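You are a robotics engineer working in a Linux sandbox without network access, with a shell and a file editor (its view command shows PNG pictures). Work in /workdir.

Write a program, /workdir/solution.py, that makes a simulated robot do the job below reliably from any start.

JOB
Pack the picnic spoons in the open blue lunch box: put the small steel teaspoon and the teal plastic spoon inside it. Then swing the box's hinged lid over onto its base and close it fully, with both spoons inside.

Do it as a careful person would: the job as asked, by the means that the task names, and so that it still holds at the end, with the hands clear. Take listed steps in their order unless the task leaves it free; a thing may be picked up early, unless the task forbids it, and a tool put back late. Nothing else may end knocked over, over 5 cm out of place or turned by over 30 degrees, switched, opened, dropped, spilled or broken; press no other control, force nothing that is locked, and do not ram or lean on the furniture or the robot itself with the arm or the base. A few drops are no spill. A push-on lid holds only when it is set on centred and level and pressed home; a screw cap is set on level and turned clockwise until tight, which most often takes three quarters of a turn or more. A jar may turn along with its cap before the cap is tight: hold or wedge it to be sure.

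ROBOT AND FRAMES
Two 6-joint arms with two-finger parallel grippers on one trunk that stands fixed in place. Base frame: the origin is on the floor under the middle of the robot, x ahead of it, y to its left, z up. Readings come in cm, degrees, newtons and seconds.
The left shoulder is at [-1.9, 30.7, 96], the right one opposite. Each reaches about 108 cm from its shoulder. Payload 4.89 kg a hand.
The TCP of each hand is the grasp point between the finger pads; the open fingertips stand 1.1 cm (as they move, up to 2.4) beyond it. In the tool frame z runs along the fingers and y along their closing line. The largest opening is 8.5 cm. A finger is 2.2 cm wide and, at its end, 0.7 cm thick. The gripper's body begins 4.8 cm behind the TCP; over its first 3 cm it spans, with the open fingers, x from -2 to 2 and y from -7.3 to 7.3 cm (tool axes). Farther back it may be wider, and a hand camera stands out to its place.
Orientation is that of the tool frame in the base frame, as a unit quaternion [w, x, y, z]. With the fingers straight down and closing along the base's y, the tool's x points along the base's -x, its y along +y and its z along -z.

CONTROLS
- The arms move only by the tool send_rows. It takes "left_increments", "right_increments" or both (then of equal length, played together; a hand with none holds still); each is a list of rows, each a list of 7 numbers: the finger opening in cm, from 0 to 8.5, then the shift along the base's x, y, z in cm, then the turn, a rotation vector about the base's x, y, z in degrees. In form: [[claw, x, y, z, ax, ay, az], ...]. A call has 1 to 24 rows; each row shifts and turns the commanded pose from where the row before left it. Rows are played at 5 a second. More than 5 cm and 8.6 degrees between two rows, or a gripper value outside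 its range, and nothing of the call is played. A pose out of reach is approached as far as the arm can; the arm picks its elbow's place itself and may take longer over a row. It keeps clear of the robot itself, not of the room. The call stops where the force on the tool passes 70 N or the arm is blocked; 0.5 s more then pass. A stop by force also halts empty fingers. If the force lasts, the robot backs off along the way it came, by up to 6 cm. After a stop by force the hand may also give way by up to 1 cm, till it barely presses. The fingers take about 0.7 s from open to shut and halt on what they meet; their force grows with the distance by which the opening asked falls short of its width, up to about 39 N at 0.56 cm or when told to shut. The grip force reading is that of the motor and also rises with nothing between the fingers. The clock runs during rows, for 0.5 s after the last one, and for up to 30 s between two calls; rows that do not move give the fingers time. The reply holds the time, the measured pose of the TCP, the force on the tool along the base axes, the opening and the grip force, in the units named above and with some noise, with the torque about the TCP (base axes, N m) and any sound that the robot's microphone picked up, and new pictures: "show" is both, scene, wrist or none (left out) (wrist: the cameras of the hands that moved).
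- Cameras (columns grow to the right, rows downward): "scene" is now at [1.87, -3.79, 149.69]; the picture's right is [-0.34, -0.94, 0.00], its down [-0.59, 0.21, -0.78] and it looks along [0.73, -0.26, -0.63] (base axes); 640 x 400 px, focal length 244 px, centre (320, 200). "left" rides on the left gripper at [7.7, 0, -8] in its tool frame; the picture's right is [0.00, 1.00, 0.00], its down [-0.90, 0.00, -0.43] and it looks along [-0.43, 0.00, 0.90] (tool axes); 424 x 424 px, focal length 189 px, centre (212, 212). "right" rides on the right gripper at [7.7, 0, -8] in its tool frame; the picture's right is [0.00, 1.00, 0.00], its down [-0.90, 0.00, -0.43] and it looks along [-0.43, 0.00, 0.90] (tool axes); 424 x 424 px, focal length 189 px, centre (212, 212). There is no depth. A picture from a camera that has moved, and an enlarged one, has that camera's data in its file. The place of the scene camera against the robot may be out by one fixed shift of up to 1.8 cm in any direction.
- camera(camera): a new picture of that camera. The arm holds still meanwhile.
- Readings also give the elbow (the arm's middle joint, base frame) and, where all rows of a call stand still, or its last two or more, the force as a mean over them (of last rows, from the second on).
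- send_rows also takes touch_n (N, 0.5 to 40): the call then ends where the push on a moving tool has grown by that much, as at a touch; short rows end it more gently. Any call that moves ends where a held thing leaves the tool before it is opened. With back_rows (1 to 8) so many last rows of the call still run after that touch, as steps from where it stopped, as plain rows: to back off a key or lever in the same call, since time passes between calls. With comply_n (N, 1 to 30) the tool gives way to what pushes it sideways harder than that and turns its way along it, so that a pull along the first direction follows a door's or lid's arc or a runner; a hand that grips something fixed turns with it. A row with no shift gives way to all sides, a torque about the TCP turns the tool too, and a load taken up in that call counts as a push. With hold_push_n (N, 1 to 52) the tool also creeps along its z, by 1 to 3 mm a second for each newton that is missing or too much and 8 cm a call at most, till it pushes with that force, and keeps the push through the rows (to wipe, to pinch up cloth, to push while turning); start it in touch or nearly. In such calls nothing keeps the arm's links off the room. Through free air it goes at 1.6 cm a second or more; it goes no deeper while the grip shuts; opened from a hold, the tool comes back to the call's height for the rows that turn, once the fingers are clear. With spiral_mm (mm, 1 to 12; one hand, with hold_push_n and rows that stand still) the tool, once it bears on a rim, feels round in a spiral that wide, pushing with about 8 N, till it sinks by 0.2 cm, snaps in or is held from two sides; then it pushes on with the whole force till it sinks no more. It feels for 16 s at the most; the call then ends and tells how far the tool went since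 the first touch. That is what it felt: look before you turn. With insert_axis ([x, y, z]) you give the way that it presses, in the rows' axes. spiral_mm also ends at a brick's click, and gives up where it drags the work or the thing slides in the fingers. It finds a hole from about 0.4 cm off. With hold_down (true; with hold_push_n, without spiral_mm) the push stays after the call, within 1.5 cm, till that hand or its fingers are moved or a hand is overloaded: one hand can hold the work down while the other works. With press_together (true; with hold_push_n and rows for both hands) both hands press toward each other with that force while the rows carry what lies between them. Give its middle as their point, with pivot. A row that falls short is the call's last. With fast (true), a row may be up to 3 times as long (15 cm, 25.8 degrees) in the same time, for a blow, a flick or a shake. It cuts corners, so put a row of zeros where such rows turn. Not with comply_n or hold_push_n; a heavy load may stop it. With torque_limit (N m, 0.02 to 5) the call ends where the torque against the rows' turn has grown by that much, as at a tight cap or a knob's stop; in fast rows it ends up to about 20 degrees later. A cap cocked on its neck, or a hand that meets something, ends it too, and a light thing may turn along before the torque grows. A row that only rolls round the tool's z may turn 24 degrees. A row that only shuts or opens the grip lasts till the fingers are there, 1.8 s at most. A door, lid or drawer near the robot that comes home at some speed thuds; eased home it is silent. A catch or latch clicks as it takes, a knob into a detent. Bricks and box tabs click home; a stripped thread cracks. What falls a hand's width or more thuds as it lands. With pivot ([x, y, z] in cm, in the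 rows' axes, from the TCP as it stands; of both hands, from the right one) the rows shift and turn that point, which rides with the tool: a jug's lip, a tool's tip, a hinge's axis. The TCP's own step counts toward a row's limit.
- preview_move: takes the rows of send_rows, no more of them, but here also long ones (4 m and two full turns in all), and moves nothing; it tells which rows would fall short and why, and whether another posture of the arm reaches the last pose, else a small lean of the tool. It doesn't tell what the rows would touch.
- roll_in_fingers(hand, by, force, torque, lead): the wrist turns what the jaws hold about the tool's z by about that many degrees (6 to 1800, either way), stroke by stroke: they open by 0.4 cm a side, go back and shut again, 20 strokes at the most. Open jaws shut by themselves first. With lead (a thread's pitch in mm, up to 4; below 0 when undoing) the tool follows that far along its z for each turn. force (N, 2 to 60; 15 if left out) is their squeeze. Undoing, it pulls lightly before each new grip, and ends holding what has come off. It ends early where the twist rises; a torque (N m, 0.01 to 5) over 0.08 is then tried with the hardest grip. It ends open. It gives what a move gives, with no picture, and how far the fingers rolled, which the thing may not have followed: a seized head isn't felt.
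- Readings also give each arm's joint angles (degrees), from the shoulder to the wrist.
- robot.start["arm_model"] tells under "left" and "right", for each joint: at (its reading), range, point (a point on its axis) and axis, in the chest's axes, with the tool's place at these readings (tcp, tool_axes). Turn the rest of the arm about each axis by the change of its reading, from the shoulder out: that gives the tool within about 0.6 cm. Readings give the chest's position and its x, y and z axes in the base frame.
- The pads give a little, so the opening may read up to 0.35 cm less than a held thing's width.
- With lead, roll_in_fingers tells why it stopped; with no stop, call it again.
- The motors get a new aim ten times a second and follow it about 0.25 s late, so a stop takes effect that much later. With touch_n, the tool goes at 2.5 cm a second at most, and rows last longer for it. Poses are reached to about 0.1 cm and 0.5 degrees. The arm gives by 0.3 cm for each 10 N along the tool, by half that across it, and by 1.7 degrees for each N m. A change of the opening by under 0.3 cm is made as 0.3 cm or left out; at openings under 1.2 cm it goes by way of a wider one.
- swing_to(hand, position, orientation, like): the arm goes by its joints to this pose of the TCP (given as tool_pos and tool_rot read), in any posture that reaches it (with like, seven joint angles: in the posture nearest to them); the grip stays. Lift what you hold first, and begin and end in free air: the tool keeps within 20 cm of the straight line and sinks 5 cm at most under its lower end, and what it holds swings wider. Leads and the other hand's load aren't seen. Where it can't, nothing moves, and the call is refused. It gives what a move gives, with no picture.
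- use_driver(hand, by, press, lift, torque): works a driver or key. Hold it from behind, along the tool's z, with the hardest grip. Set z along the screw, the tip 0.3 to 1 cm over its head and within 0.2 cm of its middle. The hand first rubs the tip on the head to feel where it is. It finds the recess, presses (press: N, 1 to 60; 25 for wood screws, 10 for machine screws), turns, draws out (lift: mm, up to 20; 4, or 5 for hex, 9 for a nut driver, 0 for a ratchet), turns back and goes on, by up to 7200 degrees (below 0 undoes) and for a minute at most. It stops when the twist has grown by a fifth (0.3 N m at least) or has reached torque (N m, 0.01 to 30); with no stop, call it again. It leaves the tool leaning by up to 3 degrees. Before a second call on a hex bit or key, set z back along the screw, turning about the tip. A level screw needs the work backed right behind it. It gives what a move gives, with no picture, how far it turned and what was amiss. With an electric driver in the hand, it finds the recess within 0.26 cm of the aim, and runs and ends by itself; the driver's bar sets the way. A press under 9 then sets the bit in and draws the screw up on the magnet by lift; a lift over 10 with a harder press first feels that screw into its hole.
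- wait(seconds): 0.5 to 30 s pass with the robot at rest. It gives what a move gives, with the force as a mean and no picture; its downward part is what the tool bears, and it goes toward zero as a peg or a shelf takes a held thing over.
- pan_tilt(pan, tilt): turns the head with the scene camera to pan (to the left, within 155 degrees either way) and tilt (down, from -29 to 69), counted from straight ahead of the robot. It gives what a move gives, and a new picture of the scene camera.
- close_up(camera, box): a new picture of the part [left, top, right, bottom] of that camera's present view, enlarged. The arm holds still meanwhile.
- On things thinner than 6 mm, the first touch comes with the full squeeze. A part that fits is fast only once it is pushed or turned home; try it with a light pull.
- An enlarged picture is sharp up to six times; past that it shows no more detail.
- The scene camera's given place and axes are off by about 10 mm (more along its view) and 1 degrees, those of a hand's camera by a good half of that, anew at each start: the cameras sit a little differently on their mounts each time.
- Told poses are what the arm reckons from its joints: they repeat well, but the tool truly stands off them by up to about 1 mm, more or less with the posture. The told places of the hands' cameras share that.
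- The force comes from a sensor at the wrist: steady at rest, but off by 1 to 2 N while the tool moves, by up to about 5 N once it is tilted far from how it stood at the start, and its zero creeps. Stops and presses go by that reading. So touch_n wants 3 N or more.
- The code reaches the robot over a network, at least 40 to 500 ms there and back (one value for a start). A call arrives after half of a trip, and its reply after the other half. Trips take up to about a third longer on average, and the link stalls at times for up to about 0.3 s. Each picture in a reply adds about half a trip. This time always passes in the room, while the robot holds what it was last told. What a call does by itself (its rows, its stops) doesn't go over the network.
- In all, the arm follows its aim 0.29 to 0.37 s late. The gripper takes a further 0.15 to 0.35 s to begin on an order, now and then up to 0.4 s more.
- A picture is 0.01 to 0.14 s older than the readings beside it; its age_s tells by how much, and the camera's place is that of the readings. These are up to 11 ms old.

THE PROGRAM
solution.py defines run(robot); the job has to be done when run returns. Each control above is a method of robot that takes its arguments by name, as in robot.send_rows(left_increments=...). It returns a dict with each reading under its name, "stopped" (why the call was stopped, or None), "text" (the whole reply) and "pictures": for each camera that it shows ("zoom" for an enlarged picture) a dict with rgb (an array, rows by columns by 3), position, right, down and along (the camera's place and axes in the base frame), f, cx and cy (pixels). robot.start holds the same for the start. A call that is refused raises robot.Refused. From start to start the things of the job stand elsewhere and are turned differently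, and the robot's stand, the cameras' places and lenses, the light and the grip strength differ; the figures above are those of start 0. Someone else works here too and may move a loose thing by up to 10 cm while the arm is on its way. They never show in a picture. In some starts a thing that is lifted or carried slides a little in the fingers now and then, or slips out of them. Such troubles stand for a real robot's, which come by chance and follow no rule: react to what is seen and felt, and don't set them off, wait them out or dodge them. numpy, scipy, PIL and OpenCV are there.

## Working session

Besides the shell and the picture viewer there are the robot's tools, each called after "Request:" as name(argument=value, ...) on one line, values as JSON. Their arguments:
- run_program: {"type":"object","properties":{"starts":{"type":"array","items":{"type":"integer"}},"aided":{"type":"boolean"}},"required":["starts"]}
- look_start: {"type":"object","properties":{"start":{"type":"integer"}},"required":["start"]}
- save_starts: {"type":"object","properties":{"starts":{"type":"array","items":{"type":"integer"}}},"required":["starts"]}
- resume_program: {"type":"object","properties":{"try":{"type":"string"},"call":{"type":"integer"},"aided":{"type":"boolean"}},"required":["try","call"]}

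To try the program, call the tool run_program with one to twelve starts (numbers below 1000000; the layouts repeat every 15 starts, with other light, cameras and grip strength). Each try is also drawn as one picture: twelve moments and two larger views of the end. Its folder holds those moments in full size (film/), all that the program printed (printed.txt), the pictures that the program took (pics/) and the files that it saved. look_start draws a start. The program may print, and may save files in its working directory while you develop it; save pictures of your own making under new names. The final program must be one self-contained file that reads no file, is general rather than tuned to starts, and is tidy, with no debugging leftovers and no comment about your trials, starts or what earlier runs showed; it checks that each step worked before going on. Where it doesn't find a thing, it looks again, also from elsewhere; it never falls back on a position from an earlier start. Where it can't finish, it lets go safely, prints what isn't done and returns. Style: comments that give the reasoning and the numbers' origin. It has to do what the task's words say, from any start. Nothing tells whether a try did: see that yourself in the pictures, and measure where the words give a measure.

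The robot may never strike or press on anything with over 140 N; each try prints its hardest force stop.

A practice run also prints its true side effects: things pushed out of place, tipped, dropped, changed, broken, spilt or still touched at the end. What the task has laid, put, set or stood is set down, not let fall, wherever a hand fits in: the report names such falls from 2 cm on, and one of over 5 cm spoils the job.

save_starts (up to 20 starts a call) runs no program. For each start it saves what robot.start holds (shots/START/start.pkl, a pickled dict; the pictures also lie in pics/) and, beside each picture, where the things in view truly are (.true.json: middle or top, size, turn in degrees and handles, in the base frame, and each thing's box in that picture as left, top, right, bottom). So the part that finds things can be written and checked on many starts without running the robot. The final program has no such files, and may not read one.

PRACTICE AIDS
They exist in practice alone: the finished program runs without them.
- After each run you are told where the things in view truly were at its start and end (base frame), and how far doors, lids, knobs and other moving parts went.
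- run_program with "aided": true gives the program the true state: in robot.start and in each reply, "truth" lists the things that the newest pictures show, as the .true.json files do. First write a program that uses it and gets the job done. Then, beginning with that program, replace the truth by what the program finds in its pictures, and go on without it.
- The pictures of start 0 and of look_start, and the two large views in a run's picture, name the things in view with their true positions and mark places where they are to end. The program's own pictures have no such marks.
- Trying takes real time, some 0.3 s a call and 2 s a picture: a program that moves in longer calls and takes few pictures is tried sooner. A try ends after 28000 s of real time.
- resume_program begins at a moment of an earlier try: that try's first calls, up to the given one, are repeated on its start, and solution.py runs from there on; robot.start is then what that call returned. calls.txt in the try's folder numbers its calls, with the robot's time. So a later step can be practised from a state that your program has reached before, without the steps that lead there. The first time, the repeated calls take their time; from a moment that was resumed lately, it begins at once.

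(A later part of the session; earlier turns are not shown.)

```bash
cd /workdir/dev; cat p3_arm.py p4_plan.py
```

```text
# ---------------------------------------------------------------- the arms

# A pose is [x, y, z, yaw, lean_x, lean_y]: the TCP, the roll of the downward tool about its own
# axis (0 with the camera toward the robot), and by how many degrees the fingers point along
# the base's x and y. Poses can be blended linearly without passing the last joint's stop.
FINGERS_DOWN = np.diag([-1.0, 1.0, -1.0])

# Lengths from robot.start["arm_model"].
SHOULDERS = {"left": np.array([6.0, 42.0, 96.0]), "right": np.array([6.0, -42.0, 96.0])}
WRIST_OFFSET = {"left": -13.4, "right": 13.4}   # of the wrist, to the left of the arm's plane
UPPER_ARM, FOREARM, WRIST_LINK, TOOL_LENGTH = 42.5, 39.2, 10.0, 24.2
FULL_REACH = 80.6       # shoulder to wrist with the elbow still bent by about 20 degrees
FULL_TWIST = 165.0      # the last joint stops at 175 degrees

CAMERA_AT = np.array([7.7, 0.0, -8.0])
CAMERA_AXES = np.array([[0.0, 1.0, 0.0], [-0.902, 0.0, -0.432], [-0.432, 0.0, 0.902]])


def unit(vectors):
    return vectors / np.linalg.norm(vectors, axis=-1, keepdims=True)


def swing(lean):
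    """Rotation that tips the downward direction by the lean [x, y]."""
    vectors = np.stack([lean[:, 1], -lean[:, 0], np.zeros(len(lean))], 1)
    return Rotation.from_rotvec(vectors, degrees=True).as_matrix()


def rotation_of(poses):
    flat = np.reshape(poses, (-1, 6))
    rotations = swing(flat[:, 4:]) @ turn("z", flat[:, 3:4]) @ FINGERS_DOWN
    return rotations.reshape(*np.shape(poses)[:-1], 3, 3)


def arm_plane(hand, wrists):
    """Compass direction of the upright plane in which the arm bends to get its wrist there."""
    out = (wrists - SHOULDERS[hand])[..., :2]
    share = np.clip(WRIST_OFFSET[hand] / np.linalg.norm(out, axis=-1), -1, 1)
    return angle_of(out) - np.degrees(np.arcsin(share))


def pose_of(hand, points, rotations):
    """Poses for TCP points and tool rotations, with the yaw that the last joint can have."""
    shape = np.shape(points)[:-1]
    points, rotations = np.reshape(points, (-1, 3)), np.reshape(rotations, (-1, 3, 3))
    axis = rotations[:, :, 2]
    tilt = np.arccos(np.clip(-axis[:, 2], -1, 1))
    lean = np.degrees(axis[:, :2] / np.sinc(tilt / np.pi)[:, None])
    yaw = angle_of(-(swing(lean).transpose(0, 2, 1) @ rotations)[:, :, 0])
    plane = arm_plane(hand, points - TOOL_LENGTH * axis)
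    return np.column_stack([points, plane + wrap(yaw - plane), lean]).reshape(*shape, 6)


def shifted(poses, offsets):
    return poses + np.concatenate([offsets, np.zeros_like(offsets)], -1)


def hand_balls(gap):
    """The gripper as balls [x, y, z, radius] in tool axes: four for the pads, then links, body
    and camera. They follow the stated sizes and the gripper's outline in the pictures."""
    half = gap / 2
    side = [(half + 0.3, 1.5, 1.0), (half + 0.6, 0.0, 1.1), (half + 0.8, -2.3, 1.8),
            (half + 2.4, -3.8, 1.9), (half / 4 + 4.3, -6.2, 2.2), (4.0, -8.7, 2.5)]
    return np.array([(0, sign * y, z, radius) for y, z, radius in side for sign in (1, -1)]
                    + [(0, 0, z, 4.2) for z in (-8, -12, -16, -20)]
                    + [(8.2, 0, -9.5, 3.0), (5, 0, -12.5, 2.0)])


def lowest_tip(rotations, gap):
    """How far the lowest corner of the fingertips lies below the TCP."""
    up_x, up_y, up_z = np.abs(np.moveaxis(rotations[..., 2, :], -1, 0))
    return 1.1 * up_x + (gap / 2 + 0.7) * up_y + fingertip(gap) * up_z


def arm_at(hand, poses, balls):
    """Whether the arm reaches the poses elbow up, and the centres and radii of balls that
    cover it there: those given in tool axes, then the wrist joints and the forearm."""
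    rotations = rotation_of(poses)
    axis = rotations[..., 2]
    wrist = poses[..., :3] - TOOL_LENGTH * axis
    plane = np.radians(arm_plane(hand, wrist))
    left = np.stack([-np.sin(plane), np.cos(plane), np.zeros_like(plane)], -1)
    link = unit(np.cross(axis, left))
    knuckle = wrist - WRIST_LINK * link
    forearm_end = knuckle - WRIST_OFFSET[hand] * left
    span = forearm_end - SHOULDERS[hand]
    length = np.linalg.norm(span, axis=-1, keepdims=True)
    ahead = (length ** 2 + UPPER_ARM ** 2 - FOREARM ** 2) / (2 * length)
    elbow = (SHOULDERS[hand] + ahead * span / length
             + np.sqrt(np.maximum(UPPER_ARM ** 2 - ahead ** 2, 0)) * np.cross(span / length, left))
    twist = np.degrees(np.arccos(np.clip(-(link * rotations[..., 0]).sum(-1), -1, 1)))
    reaches = ((length[..., 0] < FULL_REACH) & (twist < FULL_TWIST)
               & (np.abs(poses[..., 3] - np.degrees(plane)) < 180))
    joints = [wrist, (wrist + knuckle) / 2, knuckle, (knuckle + forearm_end) / 2, forearm_end]
    forearm = [forearm_end + share * (elbow - forearm_end) for share in np.arange(1, 7) / 6]
    tool = poses[..., None, :3] + balls[:, :3] @ np.swapaxes(rotations, -1, -2)
    centres = np.concatenate([tool, np.stack(joints + forearm, -2)], -2)
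    return reaches, centres, np.concatenate([balls[:, 3], [5.5] * 5, [4.5] * 6])


class Arms:
    """The robot's controls in terms of poses, and its hand cameras put right."""

    def __init__(self, robot):
        self.robot = robot
        self.reading = robot.start
        self.gap = {hand: float(np.clip(robot.start[f"{hand}_finger_gap"], 0, 8.5))
                    for hand in HANDS}
        self.mount = {hand: np.zeros(3) for hand in HANDS}
        self.clicks = 0

    def pose(self, hand):
        w, x, y, z = self.reading[f"{hand}_tool_rot"]
        return pose_of(hand, np.array(self.reading[f"{hand}_tool_pos"], float),
                       Rotation.from_quat([x, y, z, w]).as_matrix())

    def opening(self, hand):
        return self.reading[f"{hand}_finger_gap"]

    def lift_force(self, hand):
        return self.reading[f"{hand}_force"][2]

    def send(self, hand, steps, **options):
        """Play steps [x, y, z, ax, ay, az]. False if something stopped them."""
        rows = [[float(self.gap[hand]), *map(float, step)] for step in steps]
        for first in range(0, len(rows), 24):
            self.reading = self.robot.send_rows(**{f"{hand}_increments": rows[first:first + 24]},
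                                                **options)
            self.clicks += "click" in str(self.reading.get("heard", ""))
            if self.reading["stopped"]:
                return False
        return True

    def follow(self, hand, waypoints, step=4.0, **options):
        """Go through the poses in rows of at most step cm, and 7.5 degrees as the limit is 8.6."""
        poses = [self.pose(hand)]
        for goal in waypoints:
            change = goal - poses[-1]
            rows = max(np.linalg.norm(change[:3]) / step,
                       (abs(change[3]) + np.linalg.norm(change[4:])) / 7.5, 1)
            poses.extend(np.linspace(poses[-1], goal, int(np.ceil(rows)) + 1)[1:])
        poses = np.array(poses)
        rotations = Rotation.from_matrix(rotation_of(poses))
        turns = (rotations[1:] * rotations[:-1].inv()).as_rotvec(degrees=True)
        return self.send(hand, np.hstack([np.diff(poses[:, :3], axis=0), turns]), **options)

    def rise(self, hand, distance, step=2.0, **options):
        """Move straight up, or down for a distance below 0."""
        rows = max(int(np.ceil(abs(distance) / step)), 1)
        return self.send(hand, [[0, 0, distance / rows, 0, 0, 0]] * rows, **options)

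    def feel_down(self, hand, distance):
        """Sink slowly until something is touched. True if it was. 4 N is clear of the sensor's
        noise on the move."""
        return not self.rise(hand, -distance, step=0.3, touch_n=4.0)

    def grip(self, hand, gap):
        if abs(gap - self.gap[hand]) > 0.05:
            self.gap[hand] = gap
            self.send(hand, np.zeros((1, 6)))

    def calibrate(self, hand):
        self.grip(hand, 8.5)
        pose = self.pose(hand)
        picture = self.robot.camera(camera=hand)["pictures"][hand]
        self.mount[hand] = mount_error(picture, pose[:3], rotation_of(pose), 8.5)

    def look(self, hand):
        """A new view from the hand, without what the grippers and the other arm cover."""
        picture = self.robot.camera(camera=hand)["pictures"][hand]
        view = View(picture, rotation_of(self.pose(hand)) @ self.mount[hand], self.opening(hand))
        view.hide(*self.balls(other(hand)))
        return view

    def balls(self, hand):
        return arm_at(hand, self.pose(hand), hand_balls(self.opening(hand)))[1:]


def other(hand):
    return HANDS[1 - HANDS.index(hand)]


# ---------------------------------------------------------------- planning

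PICK_GAP = 3.2      # a centimetre to spare on either side of a handle
RELEASE_GAP = 2.2   # frees the widest handle, yet stays off the wall and the other spoon
HELD_GAP = 0.8
LANE = 2.0          # the spoons lie this far to either side of the box's middle
OVER_RIM = RIM_HEIGHT + 1.3     # height of a carried spoon's underside above the counter

# Where an idle hand waits, out of the other's way and with its camera on the work.
PARKED = {"left": np.array([45.0, 32.0, 126.0, -35.0, 30.0, -20.0]),
          "right": np.array([45.0, -42.0, 126.0, 30.0, 32.0, 18.0])}


@dataclass
class Grasp:
    """How a hand holds a spoon: at this distance from its middle, with the camera on the side of
    the bowl (flip 180) or the handle (0), and the tool leaning along the spoon by pitch."""
    hand: str
    kind: SpoonKind
    at: float
    flip: float
    pitch: float

    def rotation(self, yaw, roll):
        """The tool on a level spoon; roll leans it about the spoon's length."""
        return (turn("z", yaw + self.flip) @ turn("x", roll) @ turn("y", self.pitch)
                @ FINGERS_DOWN)

    def pose(self, middle, yaw, roll, ground, gap):
        """Fingertips on the ground, with the pads astride the handle."""
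        rotation = self.rotation(yaw, roll)
        height = lowest_tip(rotation, gap)
        tcp = np.append(middle[:2], ground + SPOON_MID_HEIGHT) + self.at * heading(yaw)
        axis = rotation[:, 2]
        return pose_of(self.hand, tcp + axis * (height - SPOON_MID_HEIGHT) / axis[2], rotation)

    def balls(self):
        """Gripper and spoon."""
        pose = self.pose(np.zeros(3), 0.0, 0.0, 0.0, HELD_GAP)
        spoon = Spoon(self.kind, SPOON_MID_HEIGHT * UP, 0.0).along([-6.4, -3.2, 0.0, 3.0, 5.6])
        local = (spoon - pose[:3]) @ rotation_of(pose)
        return np.vstack([hand_balls(HELD_GAP),
                          np.column_stack([local, [0.7, 0.7, 0.7, 1.3, 1.5]])])


@dataclass
class Move:
    """One way to take a spoon into the box or, if a place is given, there on the counter. The
    rolls are the tool's leans about the spoon's length at either end."""
    cost: float
    grasp: Grasp
    pick_roll: float
    place: Spoon = None
    place_roll: float = 0.0


def cost_of(move):
    return move.cost if move else np.inf


def lane_middle(box, kind):
    return box.place([LANE if kind is TEAL else -LANE, 0, 0])


def ground_under(room, point):
    inside = (np.abs(room.box.local(point)[:2]) < FLOOR_HALF + 1).all()
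    return room.height + FLOOR_HEIGHT * inside


def backed_off(pose, distance):
    """The pose lifted clear of what lies there, then drawn back along the tool."""
    return shifted(pose, 2.0 * UP - distance * rotation_of(pose)[:, 2])


class Planner:
    """Chooses poses and paths that the arm reaches and that keep it clear of the room."""

    def __init__(self, room):
        self.room = room

    def clearance(self, hand, poses, balls, beside=None):
        """The arm's least distance from the room and from the balls beside it; -9 out of reach."""
        reaches, centres, radii = arm_at(hand, poses, balls)
        free = self.room.distance(centres) - radii
        # Only the pads and a held spoon may come down to the counter.
        bulky = radii > 1.6
        free[..., bulky] = np.minimum(free[..., bulky],
                                      centres[..., bulky, 2] - radii[bulky] - self.room.height)
        free = free.min(-1)
        if beside is not None:
            apart = np.linalg.norm(centres[..., bulky, None, :] - beside[0], axis=-1)
            free = np.minimum(free, (apart - radii[bulky, None] - beside[1]).min((-1, -2)) - 2)
        return np.where(reaches, free, -9.0)

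    def cheapest_roll(self, grasp, middle, yaw, rolls, gap, approach):
        """The best lean about the spoon for coming down on this place, with its cost. Lean costs
        its degrees; so does coming nearer than 2.5 cm to something, and under 0.6 cm is out."""
        ground = ground_under(self.room, middle + grasp.at * heading(yaw))
        poses = np.array([grasp.pose(middle, yaw, roll, ground, gap) for roll in rolls])
        ways = np.array([np.linspace(pose, approach(pose), 4) for pose in poses])
        free = self.clearance(grasp.hand, ways, hand_balls(gap)).min(1)
        cost = np.where(free > 0.6, np.abs(rolls) + 12 * np.maximum(2.5 - free, 0), np.inf)
        return cost.min(), rolls[cost.argmin()]

    def placing(self, grasp, spoon, middle, yaws):
        """Cost, roll and yaw for setting the spoon down there. A roll costs little here, as it
        only tips the narrow spoon about its length; among equal yaws the nearer one wins."""
        options = []
        for yaw in yaws:
            cost, roll = self.cheapest_roll(grasp, middle, yaw, np.arange(-28, 29, 4), RELEASE_GAP,
                                            lambda pose: shifted(pose, (OVER_RIM + 1) * UP))
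            options.append((0.5 * cost + 0.02 * abs(wrap(yaw - spoon.yaw)), roll, yaw))
        return min(options)

    def placing_in_box(self, grasp, spoon):
        box = self.room.box
        return self.placing(grasp, spoon, lane_middle(box, spoon.kind), (box.yaw + 90, box.yaw - 90))

    def picks(self, spoon, hands=HANDS):
        """All ways to pinch the spoon's handle as (cost, grasp, roll), the best first. A leaning
        pad meets the thin handle with a corner only, so upright is best; so is a grasp just
        behind the spoon's middle, near its centre of mass."""
        found = []
        for hand, at, flip, pitch in product(hands, (-1.5, -3, 0), (0, 180), range(-40, 41, 10)):
            grasp = Grasp(hand, spoon.kind, at, flip, pitch)
            cost, roll = self.cheapest_roll(grasp, spoon.middle, spoon.yaw, np.arange(-16, 17, 4),
                                            PICK_GAP, lambda pose: backed_off(pose, 8))
            cost += abs(roll) + abs(pitch) * (1 + abs(pitch) / 40) + 5 * abs(at + 1.5)
            if np.isfinite(cost):
                found.append((cost + 5 * (not flip), grasp, roll))
        return sorted(found, key=lambda pick: pick[0])

    def into_box(self, spoon, hands=HANDS):
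        """The best Move of the spoon straight into its lane, or None."""
        best = None
        for cost, grasp, roll in self.picks(spoon, hands):
            if cost >= cost_of(best):
                break
            more = self.placing_in_box(grasp, spoon)[0]
            if cost + more < cost_of(best):
                best = Move(cost + more, grasp, roll)
        return best

    def relay(self, spoon, places):
        """For a spoon that no one hand gets into the box well: the best Move to one of the free
        places on the counter from which the hand on the box's side does, or None."""
        def reach(hand, point):
            return np.linalg.norm(point - SHOULDERS[hand])

        taker = min(HANDS, key=lambda hand: reach(hand, self.room.box.origin))
        picks, best, tried = self.picks(spoon)[:4], None, 0
        for place in sorted(places, key=lambda place: max(reach(h, place.middle) for h in HANDS)):
            moves = []
            for cost, grasp, roll in picks:
                more, place_roll, _ = self.placing(grasp, spoon, place.middle, [place.yaw])
                moves.append(Move(cost + more, grasp, roll, place, place_roll))
            move = min(moves, key=cost_of, default=None)
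            if cost_of(move) < cost_of(best):
                move.cost += cost_of(self.into_box(place, [taker]))
                best = min(best, move, key=cost_of)
                tried += 1
            if tried > (40 if best else 150):
                break
        return best

    def route(self, hand, start, goal, balls, beside, loaded):
        """Waypoints from start to goal: the straight line if it is clear, else the shortest clear
        one of many detours. A spoon is kept low and over the counter."""
        random = np.random.default_rng(0)
        count = 2500
        share = np.sort(random.uniform(-0.15, 1.15, (count, 2)).clip(0, 1), 1)[..., None]
        turned = np.where(random.random((count, 1, 1)) < 0.5, share,
                          np.sort(random.random((count, 2)).round(), 1)[..., None])
        vias = start + np.concatenate([share.repeat(3, 2), turned.repeat(3, 2)], 2) * (goal - start)
        size = np.linspace(0, 1, count)[:, None, None] ** 0.5
        vias += size * (random.normal(size=(count, 1, 6)) + 0.5 * random.normal(size=(count, 2, 6))
                        ) * [10, 10, 8, 15, 8, 8]
        vias[..., 2] = np.maximum(vias[..., 2], min(start[2], goal[2]))
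        paths = np.concatenate([np.tile(start, (count, 1, 1)), vias, np.tile(goal, (count, 1, 1))], 1)
        paths[0] = np.linspace(start, goal, 4)
        scale = np.array([1, 1, 1, 0.15, 0.4, 0.4])     # cm that the hand's parts move per degree
        cost = np.linalg.norm(np.diff(paths, axis=1) * scale, axis=2).sum(1)
        if loaded:
            cost += 2 * paths[..., 2].max(1) + 8 * np.maximum(7 - self.room.depth(paths[:, 1:3, :3]), 0).max(1)
        at_ends = self.clearance(hand, np.array([start, goal]), balls, beside)
        steps = np.linspace(0, 1, 12)[:, None]
        for margin in (3.0, 1.5):
            for batch in np.array_split(np.argsort(cost), 50):
                poses = (paths[batch, :-1, None] + steps * np.diff(paths[batch], axis=1)[:, :, None]
                         ).reshape(len(batch), -1, 6)
                # Where an end is tight, the margin is asked for only on the way out of it.
                from_ends = np.linalg.norm((poses[..., None, :] - [start, goal]) * scale, axis=-1)
                wanted = np.minimum(margin, (at_ends - 0.2 + 0.15 * from_ends).min(-1))
                clear = np.flatnonzero((self.clearance(hand, poses, balls) >= wanted).all(1))
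                for index in clear:
                    if (self.clearance(hand, poses[index], balls, beside) >= wanted[index]).all():
                        return paths[batch[index], 1:]
        raise Setback(f"the {hand} hand has no clear way")

    def viewpoint(self, hand, points, ranges, near, balls, gap, see_through_box=False):
        """A pose from which the hand's camera looks down on the points, close to the pose near,
        with its cost. Points that are hidden or outside the picture cost most."""
        middle = points.mean(0)
        outward = heading(angle_of(middle - SHOULDERS[hand]))[:2]
        leans = [near[4:]] + [outward * ahead + [-outward[1] * aside, outward[0] * aside]
                              * np.ones(2) for ahead in (0, 12, 24, 36) for aside in (0, -15, 15)]
        poses = np.array([[0, 0, 0, near[3] + yaw, *lean] for lean in leans
                          for yaw in range(-180, 180, 30) for _ in ranges], float)
        rotations = rotation_of(poses)
        # The free part of the picture is centred 21 degrees above the camera's axis.
        sight = rotations @ unit(np.array([0, -0.38, 1]) @ CAMERA_AXES)
        cameras = middle - sight * np.resize(ranges, len(poses))[:, None]
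        poses = pose_of(hand, cameras - rotations @ CAMERA_AT, rotations)
        local = (points - cameras[:, None]) @ rotations @ CAMERA_AXES.T
        across, down = np.moveaxis(local[..., :2] / local[..., 2:], -1, 0)
        seen = past_gripper(across, down, gap) & (np.maximum(abs(across), -down) < 1.05)
        if not see_through_box:
            rays = (points[:, None] + np.arange(0.5, 22, 0.6)[:, None]
                    * unit(cameras[:, None] - points)[:, :, None])
            seen &= (self.room.box.distance(rays) > 0.15).all(-1)
        cost = (150 * (1 - seen.mean(1)) + 0.3 * np.degrees(np.arccos(-sight[:, 2]))
                + 0.5 * np.linalg.norm((poses - near) * [1, 1, 1, 0.3, 0.5, 0.5], axis=1))
        cost[self.clearance(hand, poses, balls) < 3] = np.inf
        return cost.min(), poses[cost.argmin()]

    def finger_options(self, place, yaws):
        """(cost, hand, rotation) for shut fingers working at this place, leaning only outward."""
        for hand, lean, aside, yaw in product(HANDS, range(0, 41, 8), (0, -40, 40), yaws):
            if lean or not aside:
                toward = heading(angle_of(place - SHOULDERS[hand]) + aside)[:2]
                yield lean + 0.1 * abs(aside), hand, rotation_of([0, 0, 0, yaw, *(lean * toward)])

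    def lid_swing(self):
        """Hand and poses that bring a shut finger down behind the lid and swing it over.

        The box weighs so little that only a push along the lid's arc turns the lid and leaves
        the box standing. So a point on the side of the pads, 2 cm above their end, follows the
        circle of the lid's top corner: from 9 degrees behind it to well past the 70 degrees
        at which the lid's own weight takes over."""
        box, best = self.room.box, (np.inf, None, None)
        angles = np.linspace(box.lid + 9, 52, 11)
        forward = heading(box.yaw)
        for (cost, hand, rotation), aside in product(
                self.finger_options(box.origin, box.yaw + np.arange(0, 360, 90)),
                (0, -3, 3, -6, 6)):
            cost += 2 * abs(aside) + 6 * abs(rotation[:, 1] @ forward)
            if cost >= best[0]:
                continue
            axis = rotation[:, 2]
            to_tcp = -0.4 * axis - 1.1 * unit(forward - (forward @ axis) * axis)
            corners = [replace(box, lid=angle).on_lid([LID_CORNER, aside, LID_THICK])
                       for angle in angles]
            points = np.array([corners[0] - 4.5 * axis, *corners]) + to_tcp
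            poses = pose_of(hand, points, np.tile(rotation, (len(points), 1, 1)))
            # The pads are meant to touch; the rest must clear the lid wherever it then is.
            free = min(Planner(replace(self.room, box=replace(box, lid=min(angle, box.lid))))
                       .clearance(hand, pose, hand_balls(0)[6:])
                       for pose, angle in zip(poses, [box.lid, *angles]))
            cost += 12 * max(2.5 - free, 0) + 10 * max(-axis @ forward, 0)
            if free > 0.3 and cost < best[0]:
                best = cost, hand, poses
        if best[1] is None:
            raise CannotFinish("no hand can get behind the lid")
        return best[1:]

    def lid_press(self, nears):
        """Hand and two poses: above the shut lid, and with the shut fingertips on it just behind
        its catch."""
        box = replace(self.room.box, lid=0.0)
        spot, best = box.on_lid([LID_CORNER - 1.6, 0, LID_THICK]), (np.inf, None, None)
        for cost, hand, rotation in self.finger_options(spot, box.yaw + np.arange(0, 360, 90)):
            tcp = spot - fingertip(0) * rotation[:, 2]
            tcp[2] = spot[2] + lowest_tip(rotation, 0)
            pose = pose_of(hand, tcp, rotation)
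            free = self.clearance(hand, shifted(np.tile(pose, (3, 1)), np.outer([-1.5, 2, 6], UP)),
                                  hand_balls(0)[6:]).min()
            cost += 12 * max(2.5 - free, 0) + 0.05 * np.linalg.norm(pose - nears[hand])
            if free > 0.3 and cost < best[0]:
                best = cost, hand, [shifted(pose, 6 * UP), pose]
        if best[1] is None:
            raise CannotFinish("no hand reaches the catch")
        return best[1:]
```

```bash
cd /workdir/dev; cat p5_job.py; cat trace.py; cat tr.sh
```

```text
# ---------------------------------------------------------------- the job

GOOD_OVERLAP = 0.85     # a right fit of the box gives over 0.9, a wrong one under 0.8
FAIR_SCORE = 0.28       # what a spoon still scores from afar; worth a closer look
GOOD_SCORE = 0.45       # from close by a spoon scores over 0.55, other things under 0.35
RELAY_COST = 12.0       # a second grasp is worth sparing this many degrees of lean
PRESS_LIMIT = 55.0      # a catch takes up to 40 N at its tab, so up to 50 N just behind it


class Job:
    def __init__(self, robot):
        self.arms = Arms(robot)
        self.room = None
        self.plan = None
        self.height_doubt = 10.0    # cm; shrinks once the counter is seen, and again once touched
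        self.spoons = {}            # where each loose spoon was last seen or lost
        self.packed = set()
        self.held = None            # the Grasp, while a spoon is in the fingers
        self.shut = False
        self.worker = "right"

    # ---- moving

    def balls(self, hand):
        if self.held and self.held.hand == hand:
            return self.held.balls()
        return hand_balls(self.arms.gap[hand])

    def travel(self, hand, goal):
        """Move through free air to the pose, with the other hand parked."""
        if hand != self.worker:
            self.route_to(self.worker, PARKED[self.worker])
            self.worker = hand
        self.route_to(hand, goal)

    def route_to(self, hand, goal):
        loaded = bool(self.held) and self.held.hand == hand
        for _ in range(3):
            start = self.arms.pose(hand)
            if np.linalg.norm((goal - start) * [1, 1, 1, 0.15, 0.15, 0.15]) < 0.3:
                return
            path = self.plan.route(hand, start, goal, self.balls(hand),
                                   self.arms.balls(other(hand)), loaded)
            self.arms.follow(hand, path, step=3.0 if loaded else 4.0)
            if loaded:
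                self.check_hold()
        if np.linalg.norm(goal[:3] - self.arms.pose(hand)[:3]) > 1:
            raise Setback(f"the {hand} hand did not get to its place")

    def check_hold(self):
        """Either handle keeps the fingers at least 0.45 cm apart."""
        hand, kind = self.held.hand, self.held.kind
        if self.arms.opening(hand) < 0.25 or "left the tool" in str(self.arms.reading["stopped"]):
            self.note_lost()
            self.held = None
            raise Setback(f"the {kind.name} slipped out of the fingers")

    def note_lost(self):
        """The held spoon is to be looked for under the hand; no score marks that as a guess."""
        below = np.append(self.arms.pose(self.held.hand)[:2], self.room.height + SPOON_MID_HEIGHT)
        self.spoons[self.held.kind] = Spoon(self.held.kind, below, 0.0)

    # ---- looking

    def look(self, hand):
        """A view for finding the box: without the spoon in the fingers."""
        view = self.arms.look(hand)
        if self.held:
            _, centres, radii = arm_at(self.held.hand, self.arms.pose(self.held.hand),
                                       self.held.balls())
            spoon = slice(len(hand_balls(0)), len(self.held.balls()))
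            view.hide(centres[spoon], radii[spoon] + 0.5)
        return view

    def go_and_see(self, hands, points, ranges, near=None, whole_box=False):
        """Bring whichever of the hands does it best to look at the points, and name that hand."""
        options = [(*self.plan.viewpoint(hand, points, ranges,
                                         self.arms.pose(hand) if near is None else near,
                                         self.balls(hand), self.arms.gap[hand], whole_box), hand)
                   for hand in hands]
        cost, pose, hand = min(options, key=lambda option: option[0])
        if not np.isfinite(cost):
            raise Setback("no hand can look there")
        self.travel(hand, pose)
        return hand

    def survey(self):
        """Find counter, box and bottle from the parking places, or from others near them."""
        for hand in HANDS:
            self.arms.follow(hand, [PARKED[hand]])
            self.arms.calibrate(hand)
            self.arms.grip(hand, 0.0)
        for change in ([0, 0, 0, 0, 0, 0], [0, 0, 4, 0, 10, 0], [0, 0, 4, 0, -14, 0]):
            for hand in HANDS:
                self.arms.follow(hand, [PARKED[hand] + change])
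            views = [self.arms.look(hand) for hand in HANDS]
            box, overlap = find_box(views, USUAL_COUNTER_HEIGHT, self.height_doubt)
            edge = find_front_edge(views, box.origin[2]) if overlap > GOOD_OVERLAP - 0.1 else None
            if edge:
                self.room = Room(*edge, box.origin[2], box, find_bottle(views, box.origin[2]))
                self.plan = Planner(self.room)
                self.height_doubt = 1.0
                return
        raise CannotFinish("the open lunch box was not found on the counter")

    def refit_box(self, views, lids):
        """Take the box's place from these views if they show enough of it. True if they do."""
        known = self.room.box
        for lid in lids:
            box, overlap = find_box(views, self.room.height, self.height_doubt, lid, known)
            if overlap > GOOD_OVERLAP and sum(len(outline_of(box, view)) for view in views) > 30:
                if box.lid < 20:    # a shut box looks the same from the front and from behind
                    box.yaw = known.yaw + wrap(2 * (box.yaw - known.yaw)) / 2
                self.room.box = box
                return True
        return False

    def view_box(self, hands, lids):
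        """Find the box from above, from elsewhere if need be."""
        for ranges in ((36, 42), (48, 55)):
            points = self.room.box.shells()[:, ::7].reshape(-1, 3)
            hand = self.go_and_see(hands, points, ranges, whole_box=True)
            if self.refit_box([self.look(hand)], lids):
                return
        self.travel(hand, PARKED[hand])
        if not self.refit_box([self.look(hand) for hand in HANDS], lids):
            raise CannotFinish("the lunch box is lost from sight or has fallen over")

    def approach_box(self, plan, lids):
        """Go to the first of the poses that plan() gives with a hand, and return both once the
        box is seen to stand where the plan has it. If it doesn't, find it and plan anew."""
        confirmed = False
        for _ in range(4):
            hand, poses = plan()
            self.travel(hand, poses[0])
            box = self.room.box
            if confirmed or all(outline_holds(box, self.look(eye)) for eye in HANDS):
                return hand, poses
            self.view_box([hand], lids)
            confirmed = np.linalg.norm(self.room.box.shells() - box.shells(), axis=-1).max() < 1.5
        raise Setback("the box keeps moving")

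    def on_counter(self, points):
        depth = self.room.depth(points)
        return (depth > 1) & (depth < BACK_ROW)

    def counter_point(self, y):
        """The middle of the counter's free strip at this distance to the left."""
        return (self.room.edge + 18 * self.room.inward + y * np.cross(UP, self.room.inward)
                ) * [1, 1, 0] + (self.room.height + SPOON_MID_HEIGHT) * UP

    def view_counter(self, y):
        middle = self.counter_point(y)
        hand = self.go_and_see(["left" if y > 0 else "right"],
                               level_grid(middle, 15, 15).reshape(-1, 3), (40, 46))
        return self.arms.look(hand)

    def search(self, kind, not_at):
        """Sweep the counter for a spoon, noting the other one on the way."""
        def allowed(points):
            fresh = self.on_counter(points)
            for place in not_at:
                fresh &= np.linalg.norm(points - place, axis=-1) > 5
            return fresh

        for y in (12, -12, 34, -36):
            view = self.view_counter(y)
            for sought in self.unpacked():
                if sought in self.spoons:
                    continue
                spoon = find_spoon(view, sought, self.counter_point(y), 26, allowed=allowed)
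                if spoon.score > FAIR_SCORE:
                    self.spoons[sought] = spoon
            if kind in self.spoons:
                return
        raise Setback(f"the {kind.name} was not found")

    def take_stock(self):
        """Look into the box and note which spoons lie wholly on its floor."""
        for _ in range(3):
            before = self.room.box
            floor = level_grid(np.zeros(3), 1, 1).reshape(-1, 3) * [3.5, 7.5, 0] + 1.2 * UP
            hand = self.go_and_see(HANDS, before.place(floor), (26, 32))
            view = self.arms.look(hand)
            if not self.refit_box([view], [LID_OPEN]):
                self.view_box(HANDS, [LID_OPEN])
            elif np.linalg.norm(self.room.box.origin - before.origin) < 3:
                break
        box, self.packed = self.room.box, set()
        for kind in (STEEL, TEAL):
            spoon = find_spoon(view, kind, box.place((FLOOR_HEIGHT + SPOON_MID_HEIGHT) * UP), 13,
                               in_box=True, allowed=lambda points: (
                                   np.abs(box.local(points)[..., :2]) < FLOOR_HALF + 3).all(-1))
            if spoon.score > GOOD_SCORE:
                ends = box.local(spoon.along([-kind.length / 2, kind.length / 2]))[:, :2]
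                self.spoons[kind] = spoon
                if (np.abs(ends) < FLOOR_HALF + 1.0).all():
                    self.packed.add(kind)
                    del self.spoons[kind]

    # ---- the spoons

    def unpacked(self):
        return [kind for kind in (STEEL, TEAL) if kind not in self.packed]

    def free_places(self, spoon):
        """Ways for the spoon to lie on bare counter between where it is and the box, with 3 cm
        to spare on all sides for the fingers."""
        y, cell = (spoon.middle + self.room.box.origin)[1] / 2, 0.5
        grid = level_grid(self.counter_point(y), 30, cell)
        rgb, seen = self.view_counter(y).from_above(grid)
        bare = is_grey(rgb) & seen & (self.room.depth(grid) > 0.5)
        for neighbour in self.spoons.values():
            if neighbour is not spoon:
                for point in neighbour.along(np.linspace(-6, 6, 7)):
                    bare &= np.linalg.norm(grid - point, axis=-1) > 2
        spare = cell * ndimage.distance_transform_edt(np.pad(bare, 1))[1:-1, 1:-1]
        places = []
        for index, (row, column) in enumerate(np.argwhere(spare[::5, ::5] > 3.5) * 5):
            # Neighbouring spots take turns with the yaws, which halves the planner's work.
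            for yaw in range(30 * (index % 2), 360, 60):
                place = Spoon(spoon.kind, grid[row, column], yaw, 1.0)
                cells = (place.along(np.linspace(-6, 6, 7)) - grid[0, 0]) / cell
                if sample(spare, cells[:, 1::-1]).min() > 3.5:
                    places.append(place)
        return places

    def choose_move(self, spoon):
        """Straight into the box, unless that takes far more lean than a pick alone does."""
        move = self.plan.into_box(spoon)
        picks = self.plan.picks(spoon)
        if picks and cost_of(move) > picks[0][0] + 2 * RELAY_COST:
            relayed = self.plan.relay(spoon, self.free_places(spoon))
            if cost_of(relayed) + RELAY_COST < cost_of(move):
                return relayed
        if move is None:
            raise Setback(f"no hand can take the {spoon.kind.name} where it lies")
        return move

    def close_in(self, kind):
        """Find the spoon and look at it from close above, until two looks agree."""
        not_at = []
        for _ in range(7):
            if kind not in self.spoons:
                self.search(kind, not_at)
            guess = self.spoons.pop(kind)
            # Best is the camera that is about to be there anyway.
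            hands, near, move = HANDS, None, self.plan.into_box(guess)
            if move:
                hands, near = [move.grasp.hand], backed_off(self.pick_pose(move, guess), 8)
            hand = self.go_and_see(hands, guess.along(np.linspace(-8, 8, 5)),
                                   (22, 27) if guess.score else (32,), near)
            ground = ground_under(self.room, guess.middle)
            spoon = find_spoon(self.arms.look(hand), kind,
                               np.append(guess.middle[:2], ground + SPOON_MID_HEIGHT), 13,
                               in_box=ground > self.room.height, allowed=self.on_counter)
            agree = (guess.score and np.linalg.norm(spoon.middle - guess.middle) < 2
                     and abs(wrap(spoon.yaw - guess.yaw)) < 15)
            if spoon.score > (GOOD_SCORE if agree else FAIR_SCORE):
                self.spoons[kind] = spoon
                if agree:
                    return spoon
            elif guess.score:
                not_at.append(guess.middle)
        raise Setback(f"the {kind.name} was not found")

    def pick_pose(self, move, spoon):
        ground = ground_under(self.room, spoon.along(move.grasp.at))
        return move.grasp.pose(spoon.middle, spoon.yaw, move.pick_roll, ground, PICK_GAP)

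    def pick(self, move, spoon):
        arms, hand, pose = self.arms, move.grasp.hand, self.pick_pose(move, spoon)
        arms.grip(hand, PICK_GAP)
        self.travel(hand, backed_off(pose, 8))
        arms.follow(hand, [backed_off(pose, 0)], step=2.0)
        touched = arms.feel_down(hand, 2.0 + self.height_doubt + 0.7)
        error = arms.pose(hand)[2] - pose[2]
        if touched and error < self.height_doubt + 0.4:
            # Off the ground by 1.5 mm, the pads slide freely and still cover the handle.
            arms.rise(hand, 0.15)
            arms.grip(hand, 0.0)
        if not 0.3 < arms.opening(hand) < 1.6 or arms.gap[hand]:
            arms.grip(hand, PICK_GAP)
            arms.follow(hand, [backed_off(pose, 0), backed_off(pose, 8)], step=2.0)
            raise Setback(f"the fingers missed the {move.grasp.kind.name}")
        self.held = move.grasp
        if self.height_doubt > 0.3:
            self.room.height += error
            self.height_doubt = 0.3
        pose = arms.pose(hand)
        arms.follow(hand, [backed_off(pose, 0), backed_off(pose, OVER_RIM - 2)], step=1.0)
        self.check_hold()

    def release(self):
        """Open just clear of the ground, which a leaning finger would else dig into, and rise."""
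        hand, self.held = self.held.hand, None
        self.arms.rise(hand, 0.3)
        self.arms.grip(hand, RELEASE_GAP)
        self.arms.rise(hand, OVER_RIM + 1, step=1.0)

    def set_down(self, pose):
        """Lower the spoon until it lies at the pose, and let go."""
        arms, hand = self.arms, self.held.hand
        start = arms.pose(hand)[2]
        arms.feel_down(hand, start - pose[2] + 0.8)
        self.check_hold()
        if arms.pose(hand)[2] - pose[2] > 1.5:
            arms.rise(hand, start + 1.5 - arms.pose(hand)[2], step=1.0)
            self.check_hold()
            raise Setback(f"the {self.held.kind.name} met something on the way down")
        self.release()

    def put_on_counter(self, place, roll):
        pose = self.held.pose(place.middle, place.yaw, roll, self.room.height, HELD_GAP)
        self.travel(self.held.hand, shifted(pose, 3 * UP))
        self.set_down(pose)
        self.spoons[place.kind] = place

    def put_in_box(self, spoon):
        """Carry the spoon over its lane and set it down once the box is seen to be under it."""
        def over_lane():
            cost, roll, yaw = self.plan.placing_in_box(self.held, spoon)
            if not np.isfinite(cost):
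                raise Setback("the hand does not fit into the box like this")
            pose = self.held.pose(lane_middle(self.room.box, spoon.kind), yaw, roll,
                                  self.room.height + FLOOR_HEIGHT, HELD_GAP)
            return self.held.hand, [shifted(pose, (OVER_RIM - FLOOR_HEIGHT) * UP), pose]

        self.set_down(self.approach_box(over_lane, [LID_OPEN])[1][1])
        self.spoons[spoon.kind] = Spoon(spoon.kind, lane_middle(self.room.box, spoon.kind), 0.0)

    def pack(self, kind):
        """One go at getting this spoon into the box, by way of the counter if that is better.
        After a setback it goes back to where it lay, for a fresh grasp."""
        for _ in range(3):
            spoon = self.close_in(kind)
            move = self.choose_move(spoon)
            self.pick(move, spoon)
            try:
                if move.place is None:
                    return self.put_in_box(spoon)
                self.put_on_counter(move.place, move.place_roll)
            except Setback:
                if self.held:
                    self.put_on_counter(spoon, move.pick_roll)
                raise

    # ---- the lid

    def swing_lid(self):
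        hand, poses = self.approach_box(self.plan.lid_swing, [LID_OPEN])
        self.arms.follow(hand, poses[1:], step=1.0)
        self.arms.rise(hand, 5)

    def press_lid(self):
        """Press behind the catch in small steps until it takes. True if the lid is home."""
        arms = self.arms
        hand, (_, pose) = self.approach_box(
            lambda: self.plan.lid_press({hand: arms.pose(hand) for hand in HANDS}), [0.0])
        pose[2] += self.room.height - self.room.box.origin[2]
        clicks = arms.clicks
        # Unlatched, the lid rests on the catch, 0.55 cm higher here than when it is home.
        if not arms.feel_down(hand, 7.5) or arms.pose(hand)[2] - pose[2] > 1.3:
            arms.rise(hand, 6)
            return False
        resting, pressed = arms.pose(hand)[2], 0.0
        # The arm gives 0.3 cm for 10 N, so each step adds 10 N at most.
        while arms.lift_force(hand) < PRESS_LIMIT - 8 and pressed < 4 and not arms.clicks > clicks:
            arms.send(hand, [[0, 0, -0.3, 0, 0, 0], [0] * 6, [0] * 6])
            pressed += 0.3
        arms.send(hand, [[0, 0, -0.2, 0, 0, 0], [0] * 6, [0] * 6])
        arms.rise(hand, pressed + 1.0, step=0.5)
        # A lid that has not caught springs back: feel how high it now lies.
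        arms.feel_down(hand, 2.5)
        lying = arms.pose(hand)[2]
        arms.rise(hand, 6)
        return resting - lying > 0.3 or lying - pose[2] < 0.25

    def shut_lid(self):
        for hand in HANDS:
            self.arms.grip(hand, 0.0)
        if self.room.box.lid > 60:
            self.swing_lid()
        self.room.box = replace(self.room.box, lid=0.0)
        self.view_box([self.worker], [0.0, LID_OPEN, 45.0])
        if self.room.box.lid > 60 or not self.press_lid():
            raise Setback("the lid is not shut yet")
        self.shut = True

    # ---- all of it

    def attempt(self, step, *arguments):
        try:
            step(*arguments)
        except Setback as setback:
            print(f"Trying again: {setback}.")
            self.let_go()

    def work(self):
        self.survey()
        self.attempt(self.view_box, HANDS, [LID_OPEN])
        goes = {STEEL: 0, TEAL: 0}
        while self.unpacked():
            # Taking turns lets the other spoon make room for one that gives trouble.
            kind = min(self.unpacked(), key=goes.get)
            goes[kind] += 1
            if goes[kind] > 6:
                raise CannotFinish(f"the {kind.name} could not be got into the box")
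            self.attempt(self.pack, kind)
            self.attempt(self.take_stock)
        for _ in range(4):
            self.attempt(self.shut_lid)
            if self.shut:
                return
        raise CannotFinish("the lid would not shut")

    def let_go(self):
        """Set a spoon that is still held down on whatever is under it."""
        if self.held:
            hand = self.held.hand
            self.arms.feel_down(hand, self.arms.pose(hand)[2] - self.room.height)
            self.note_lost()
            self.release()

    def withdraw(self):
        if self.room:
            self.let_go()
            try:
                self.route_to(self.worker, PARKED[self.worker])
            except (CannotFinish, Setback):
                self.arms.rise(self.worker, 8)


def run(robot):
    job = Job(robot)
    try:
        job.work()
    except (CannotFinish, Setback, robot.Refused) as trouble:
        print(f"Stopped: {trouble}.")
    job.withdraw()
    undone = [f"the {kind.name} is not in the box" for kind in job.unpacked()]
    undone += [] if job.shut else ["the lid is not shut"]
    print("Not done: " + "; ".join(undone) + "." if undone
          else "Done: both spoons are in the lunch box and its lid is latched.")


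# ---- dev tracer
import time as _t, builtins as _b
np.set_printoptions(precision=1, suppress=True, linewidth=200)
_log = open('trace.txt', 'w', buffering=1)
def _p(*a): _b.print(*a, file=_log)
def print(*a): _b.print(*a); _p('PRINT', *a)
def _s(x):
    if isinstance(x, Spoon): return f'{x.kind.name[:4]}{x.middle} {wrap(x.yaw):.0f} s={x.score:.2f}'
    if isinstance(x, Box): return f'box{x.origin} {wrap(x.yaw):.1f} lid {x.lid:.0f}'
    if isinstance(x, Grasp): return f'{x.hand} at{x.at:.1f} f{x.flip} p{x.pitch}'
    if isinstance(x, Move): return f'move {x.cost:.0f} {_s(x.grasp)} r{x.pick_roll},{x.place_roll} {_s(x.place)}'
    if isinstance(x, tuple): return ' '.join(_s(y) for y in x)
    if isinstance(x, (float, np.floating)): return f'{x:.2f}'
    return str(x)
def _fn(name):
    f = globals()[name]
    def g(*a, **k):
        t = _t.process_time(); r = f(*a, **k); _p('   ', name, _s(r), f'{_t.process_time()-t:.1f}s'); return r
    globals()[name] = g
for _n in ('find_spoon', 'find_box', 'mount_error', 'outline_holds', 'find_front_edge', 'find_bottle'): _fn(_n)
def _m(name, ret=False):
    f = getattr(Job, name)
    def g(self, *a, **k):
        if not ret: _p(name, 't', self.arms.reading['time_s']); _J[1] = name
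        r = f(self, *a, **k)
        if ret: _p(' ', name, '->', _s(r), _s(self.held) if self.held else '', len(self.packed), f'h={self.room.height:.2f}')
        return r
    setattr(Job, name, g)
for _n in ('pack', 'pick', 'put_in_box', 'put_on_counter', 'set_down', 'swing_lid', 'search', 'view_box', 'free_places'): _m(_n)
for _n in ('choose_move', 'take_stock', 'press_lid'): _m(_n, True)
import pickle as _pk
_T = {}; _views = open('views.pkl', 'wb'); _look = Arms.look
def _look2(self, hand):
    v = _look(self, hand); p = self.pose(hand); R = rotation_of(p); room = _J[0].room
    _pk.dump(dict(n=_T['n'], hand=hand, pic=dict(_T['pic']), shift=R @ self.mount[hand], gap=self.opening(hand), R=R, tcp=p[:3], step=_J[1], file='', other=self.balls(other(hand)), held=bool(_J[0].held),
        truth={k: [*x[0], *[y for y in x[1:] if y is not None]] for k, x in _T.items() if k not in ('pic', 'n')}, edge=[*room.edge, *room.inward] if room else None), _views); _views.flush()
    return v
Arms.look = _look2
_J = [None, '']; _init = Job.__init__
def _init2(self, robot): _init(self, robot); _J[0] = self
Job.__init__ = _init2
class _Spy:
    def __init__(s, r): s.r = r; s.start = r.start; s.Refused = r.Refused; s.n = 0; s.last = {}
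    def __getattr__(s, name):
        def f(**k):
            r = getattr(s.r, name)(**k); s.n += 1
            if name == 'send_rows':
                h = 'left' if 'left_increments' in k else 'right'
                _p(f'      #{s.n} t{r["time_s"]} {h[0]} n{len(k[h+"_increments"])}', r[h+'_tool_pos'], 'Fz', r[h+'_force'][2], 'gap', r[h+'_finger_gap'], ('STOP ' + r['stopped'][:75]) if r['stopped'] else '', r.get('heard', ''))
            else: _p(f'      #{s.n} {name} {k.get("camera")}')
            for t in r.get('truth', []):
                if t['name'] in ('teaspoon', 'teal plastic spoon', 'lunch box', 'lunch box lid'):
                    v = (t.get('top') or t.get('centre'), t.get('yaw', t.get('now')), t.get('tilt'))
                    key = t['name'] + ('T' if 'top' in t else '')
                    if s.last.get(key) != v: _p('        TRUE', key, *v)
                    s.last[key] = v
                    if _T.get(key) != v: _T[key] = v
            if name == 'camera': _T['pic'] = r['pictures'][k['camera']]; _T['n'] = s.n
            return r
        return f
_run = run
def run(robot): return _run(_Spy(robot))
#!/bin/bash
# tr.sh run from-regex lines
grep -v "lunch boxT\|mount_error\|camera \|outline_holds True\|find_spoon teal.*s=0.00" /workdir/runs/$1/trace.txt | sed 's/^ *//; s/STOP stopped in row [0-9]* ([a-z]* hand): /STOP /; s/the force on the tool chan.*/touch/; s/ [0-9.]*s$//; s/teal plastic spoon/teal/' | cut -c1-120 | sed -n "/$2/,\$p" | head -${3:-60}
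```

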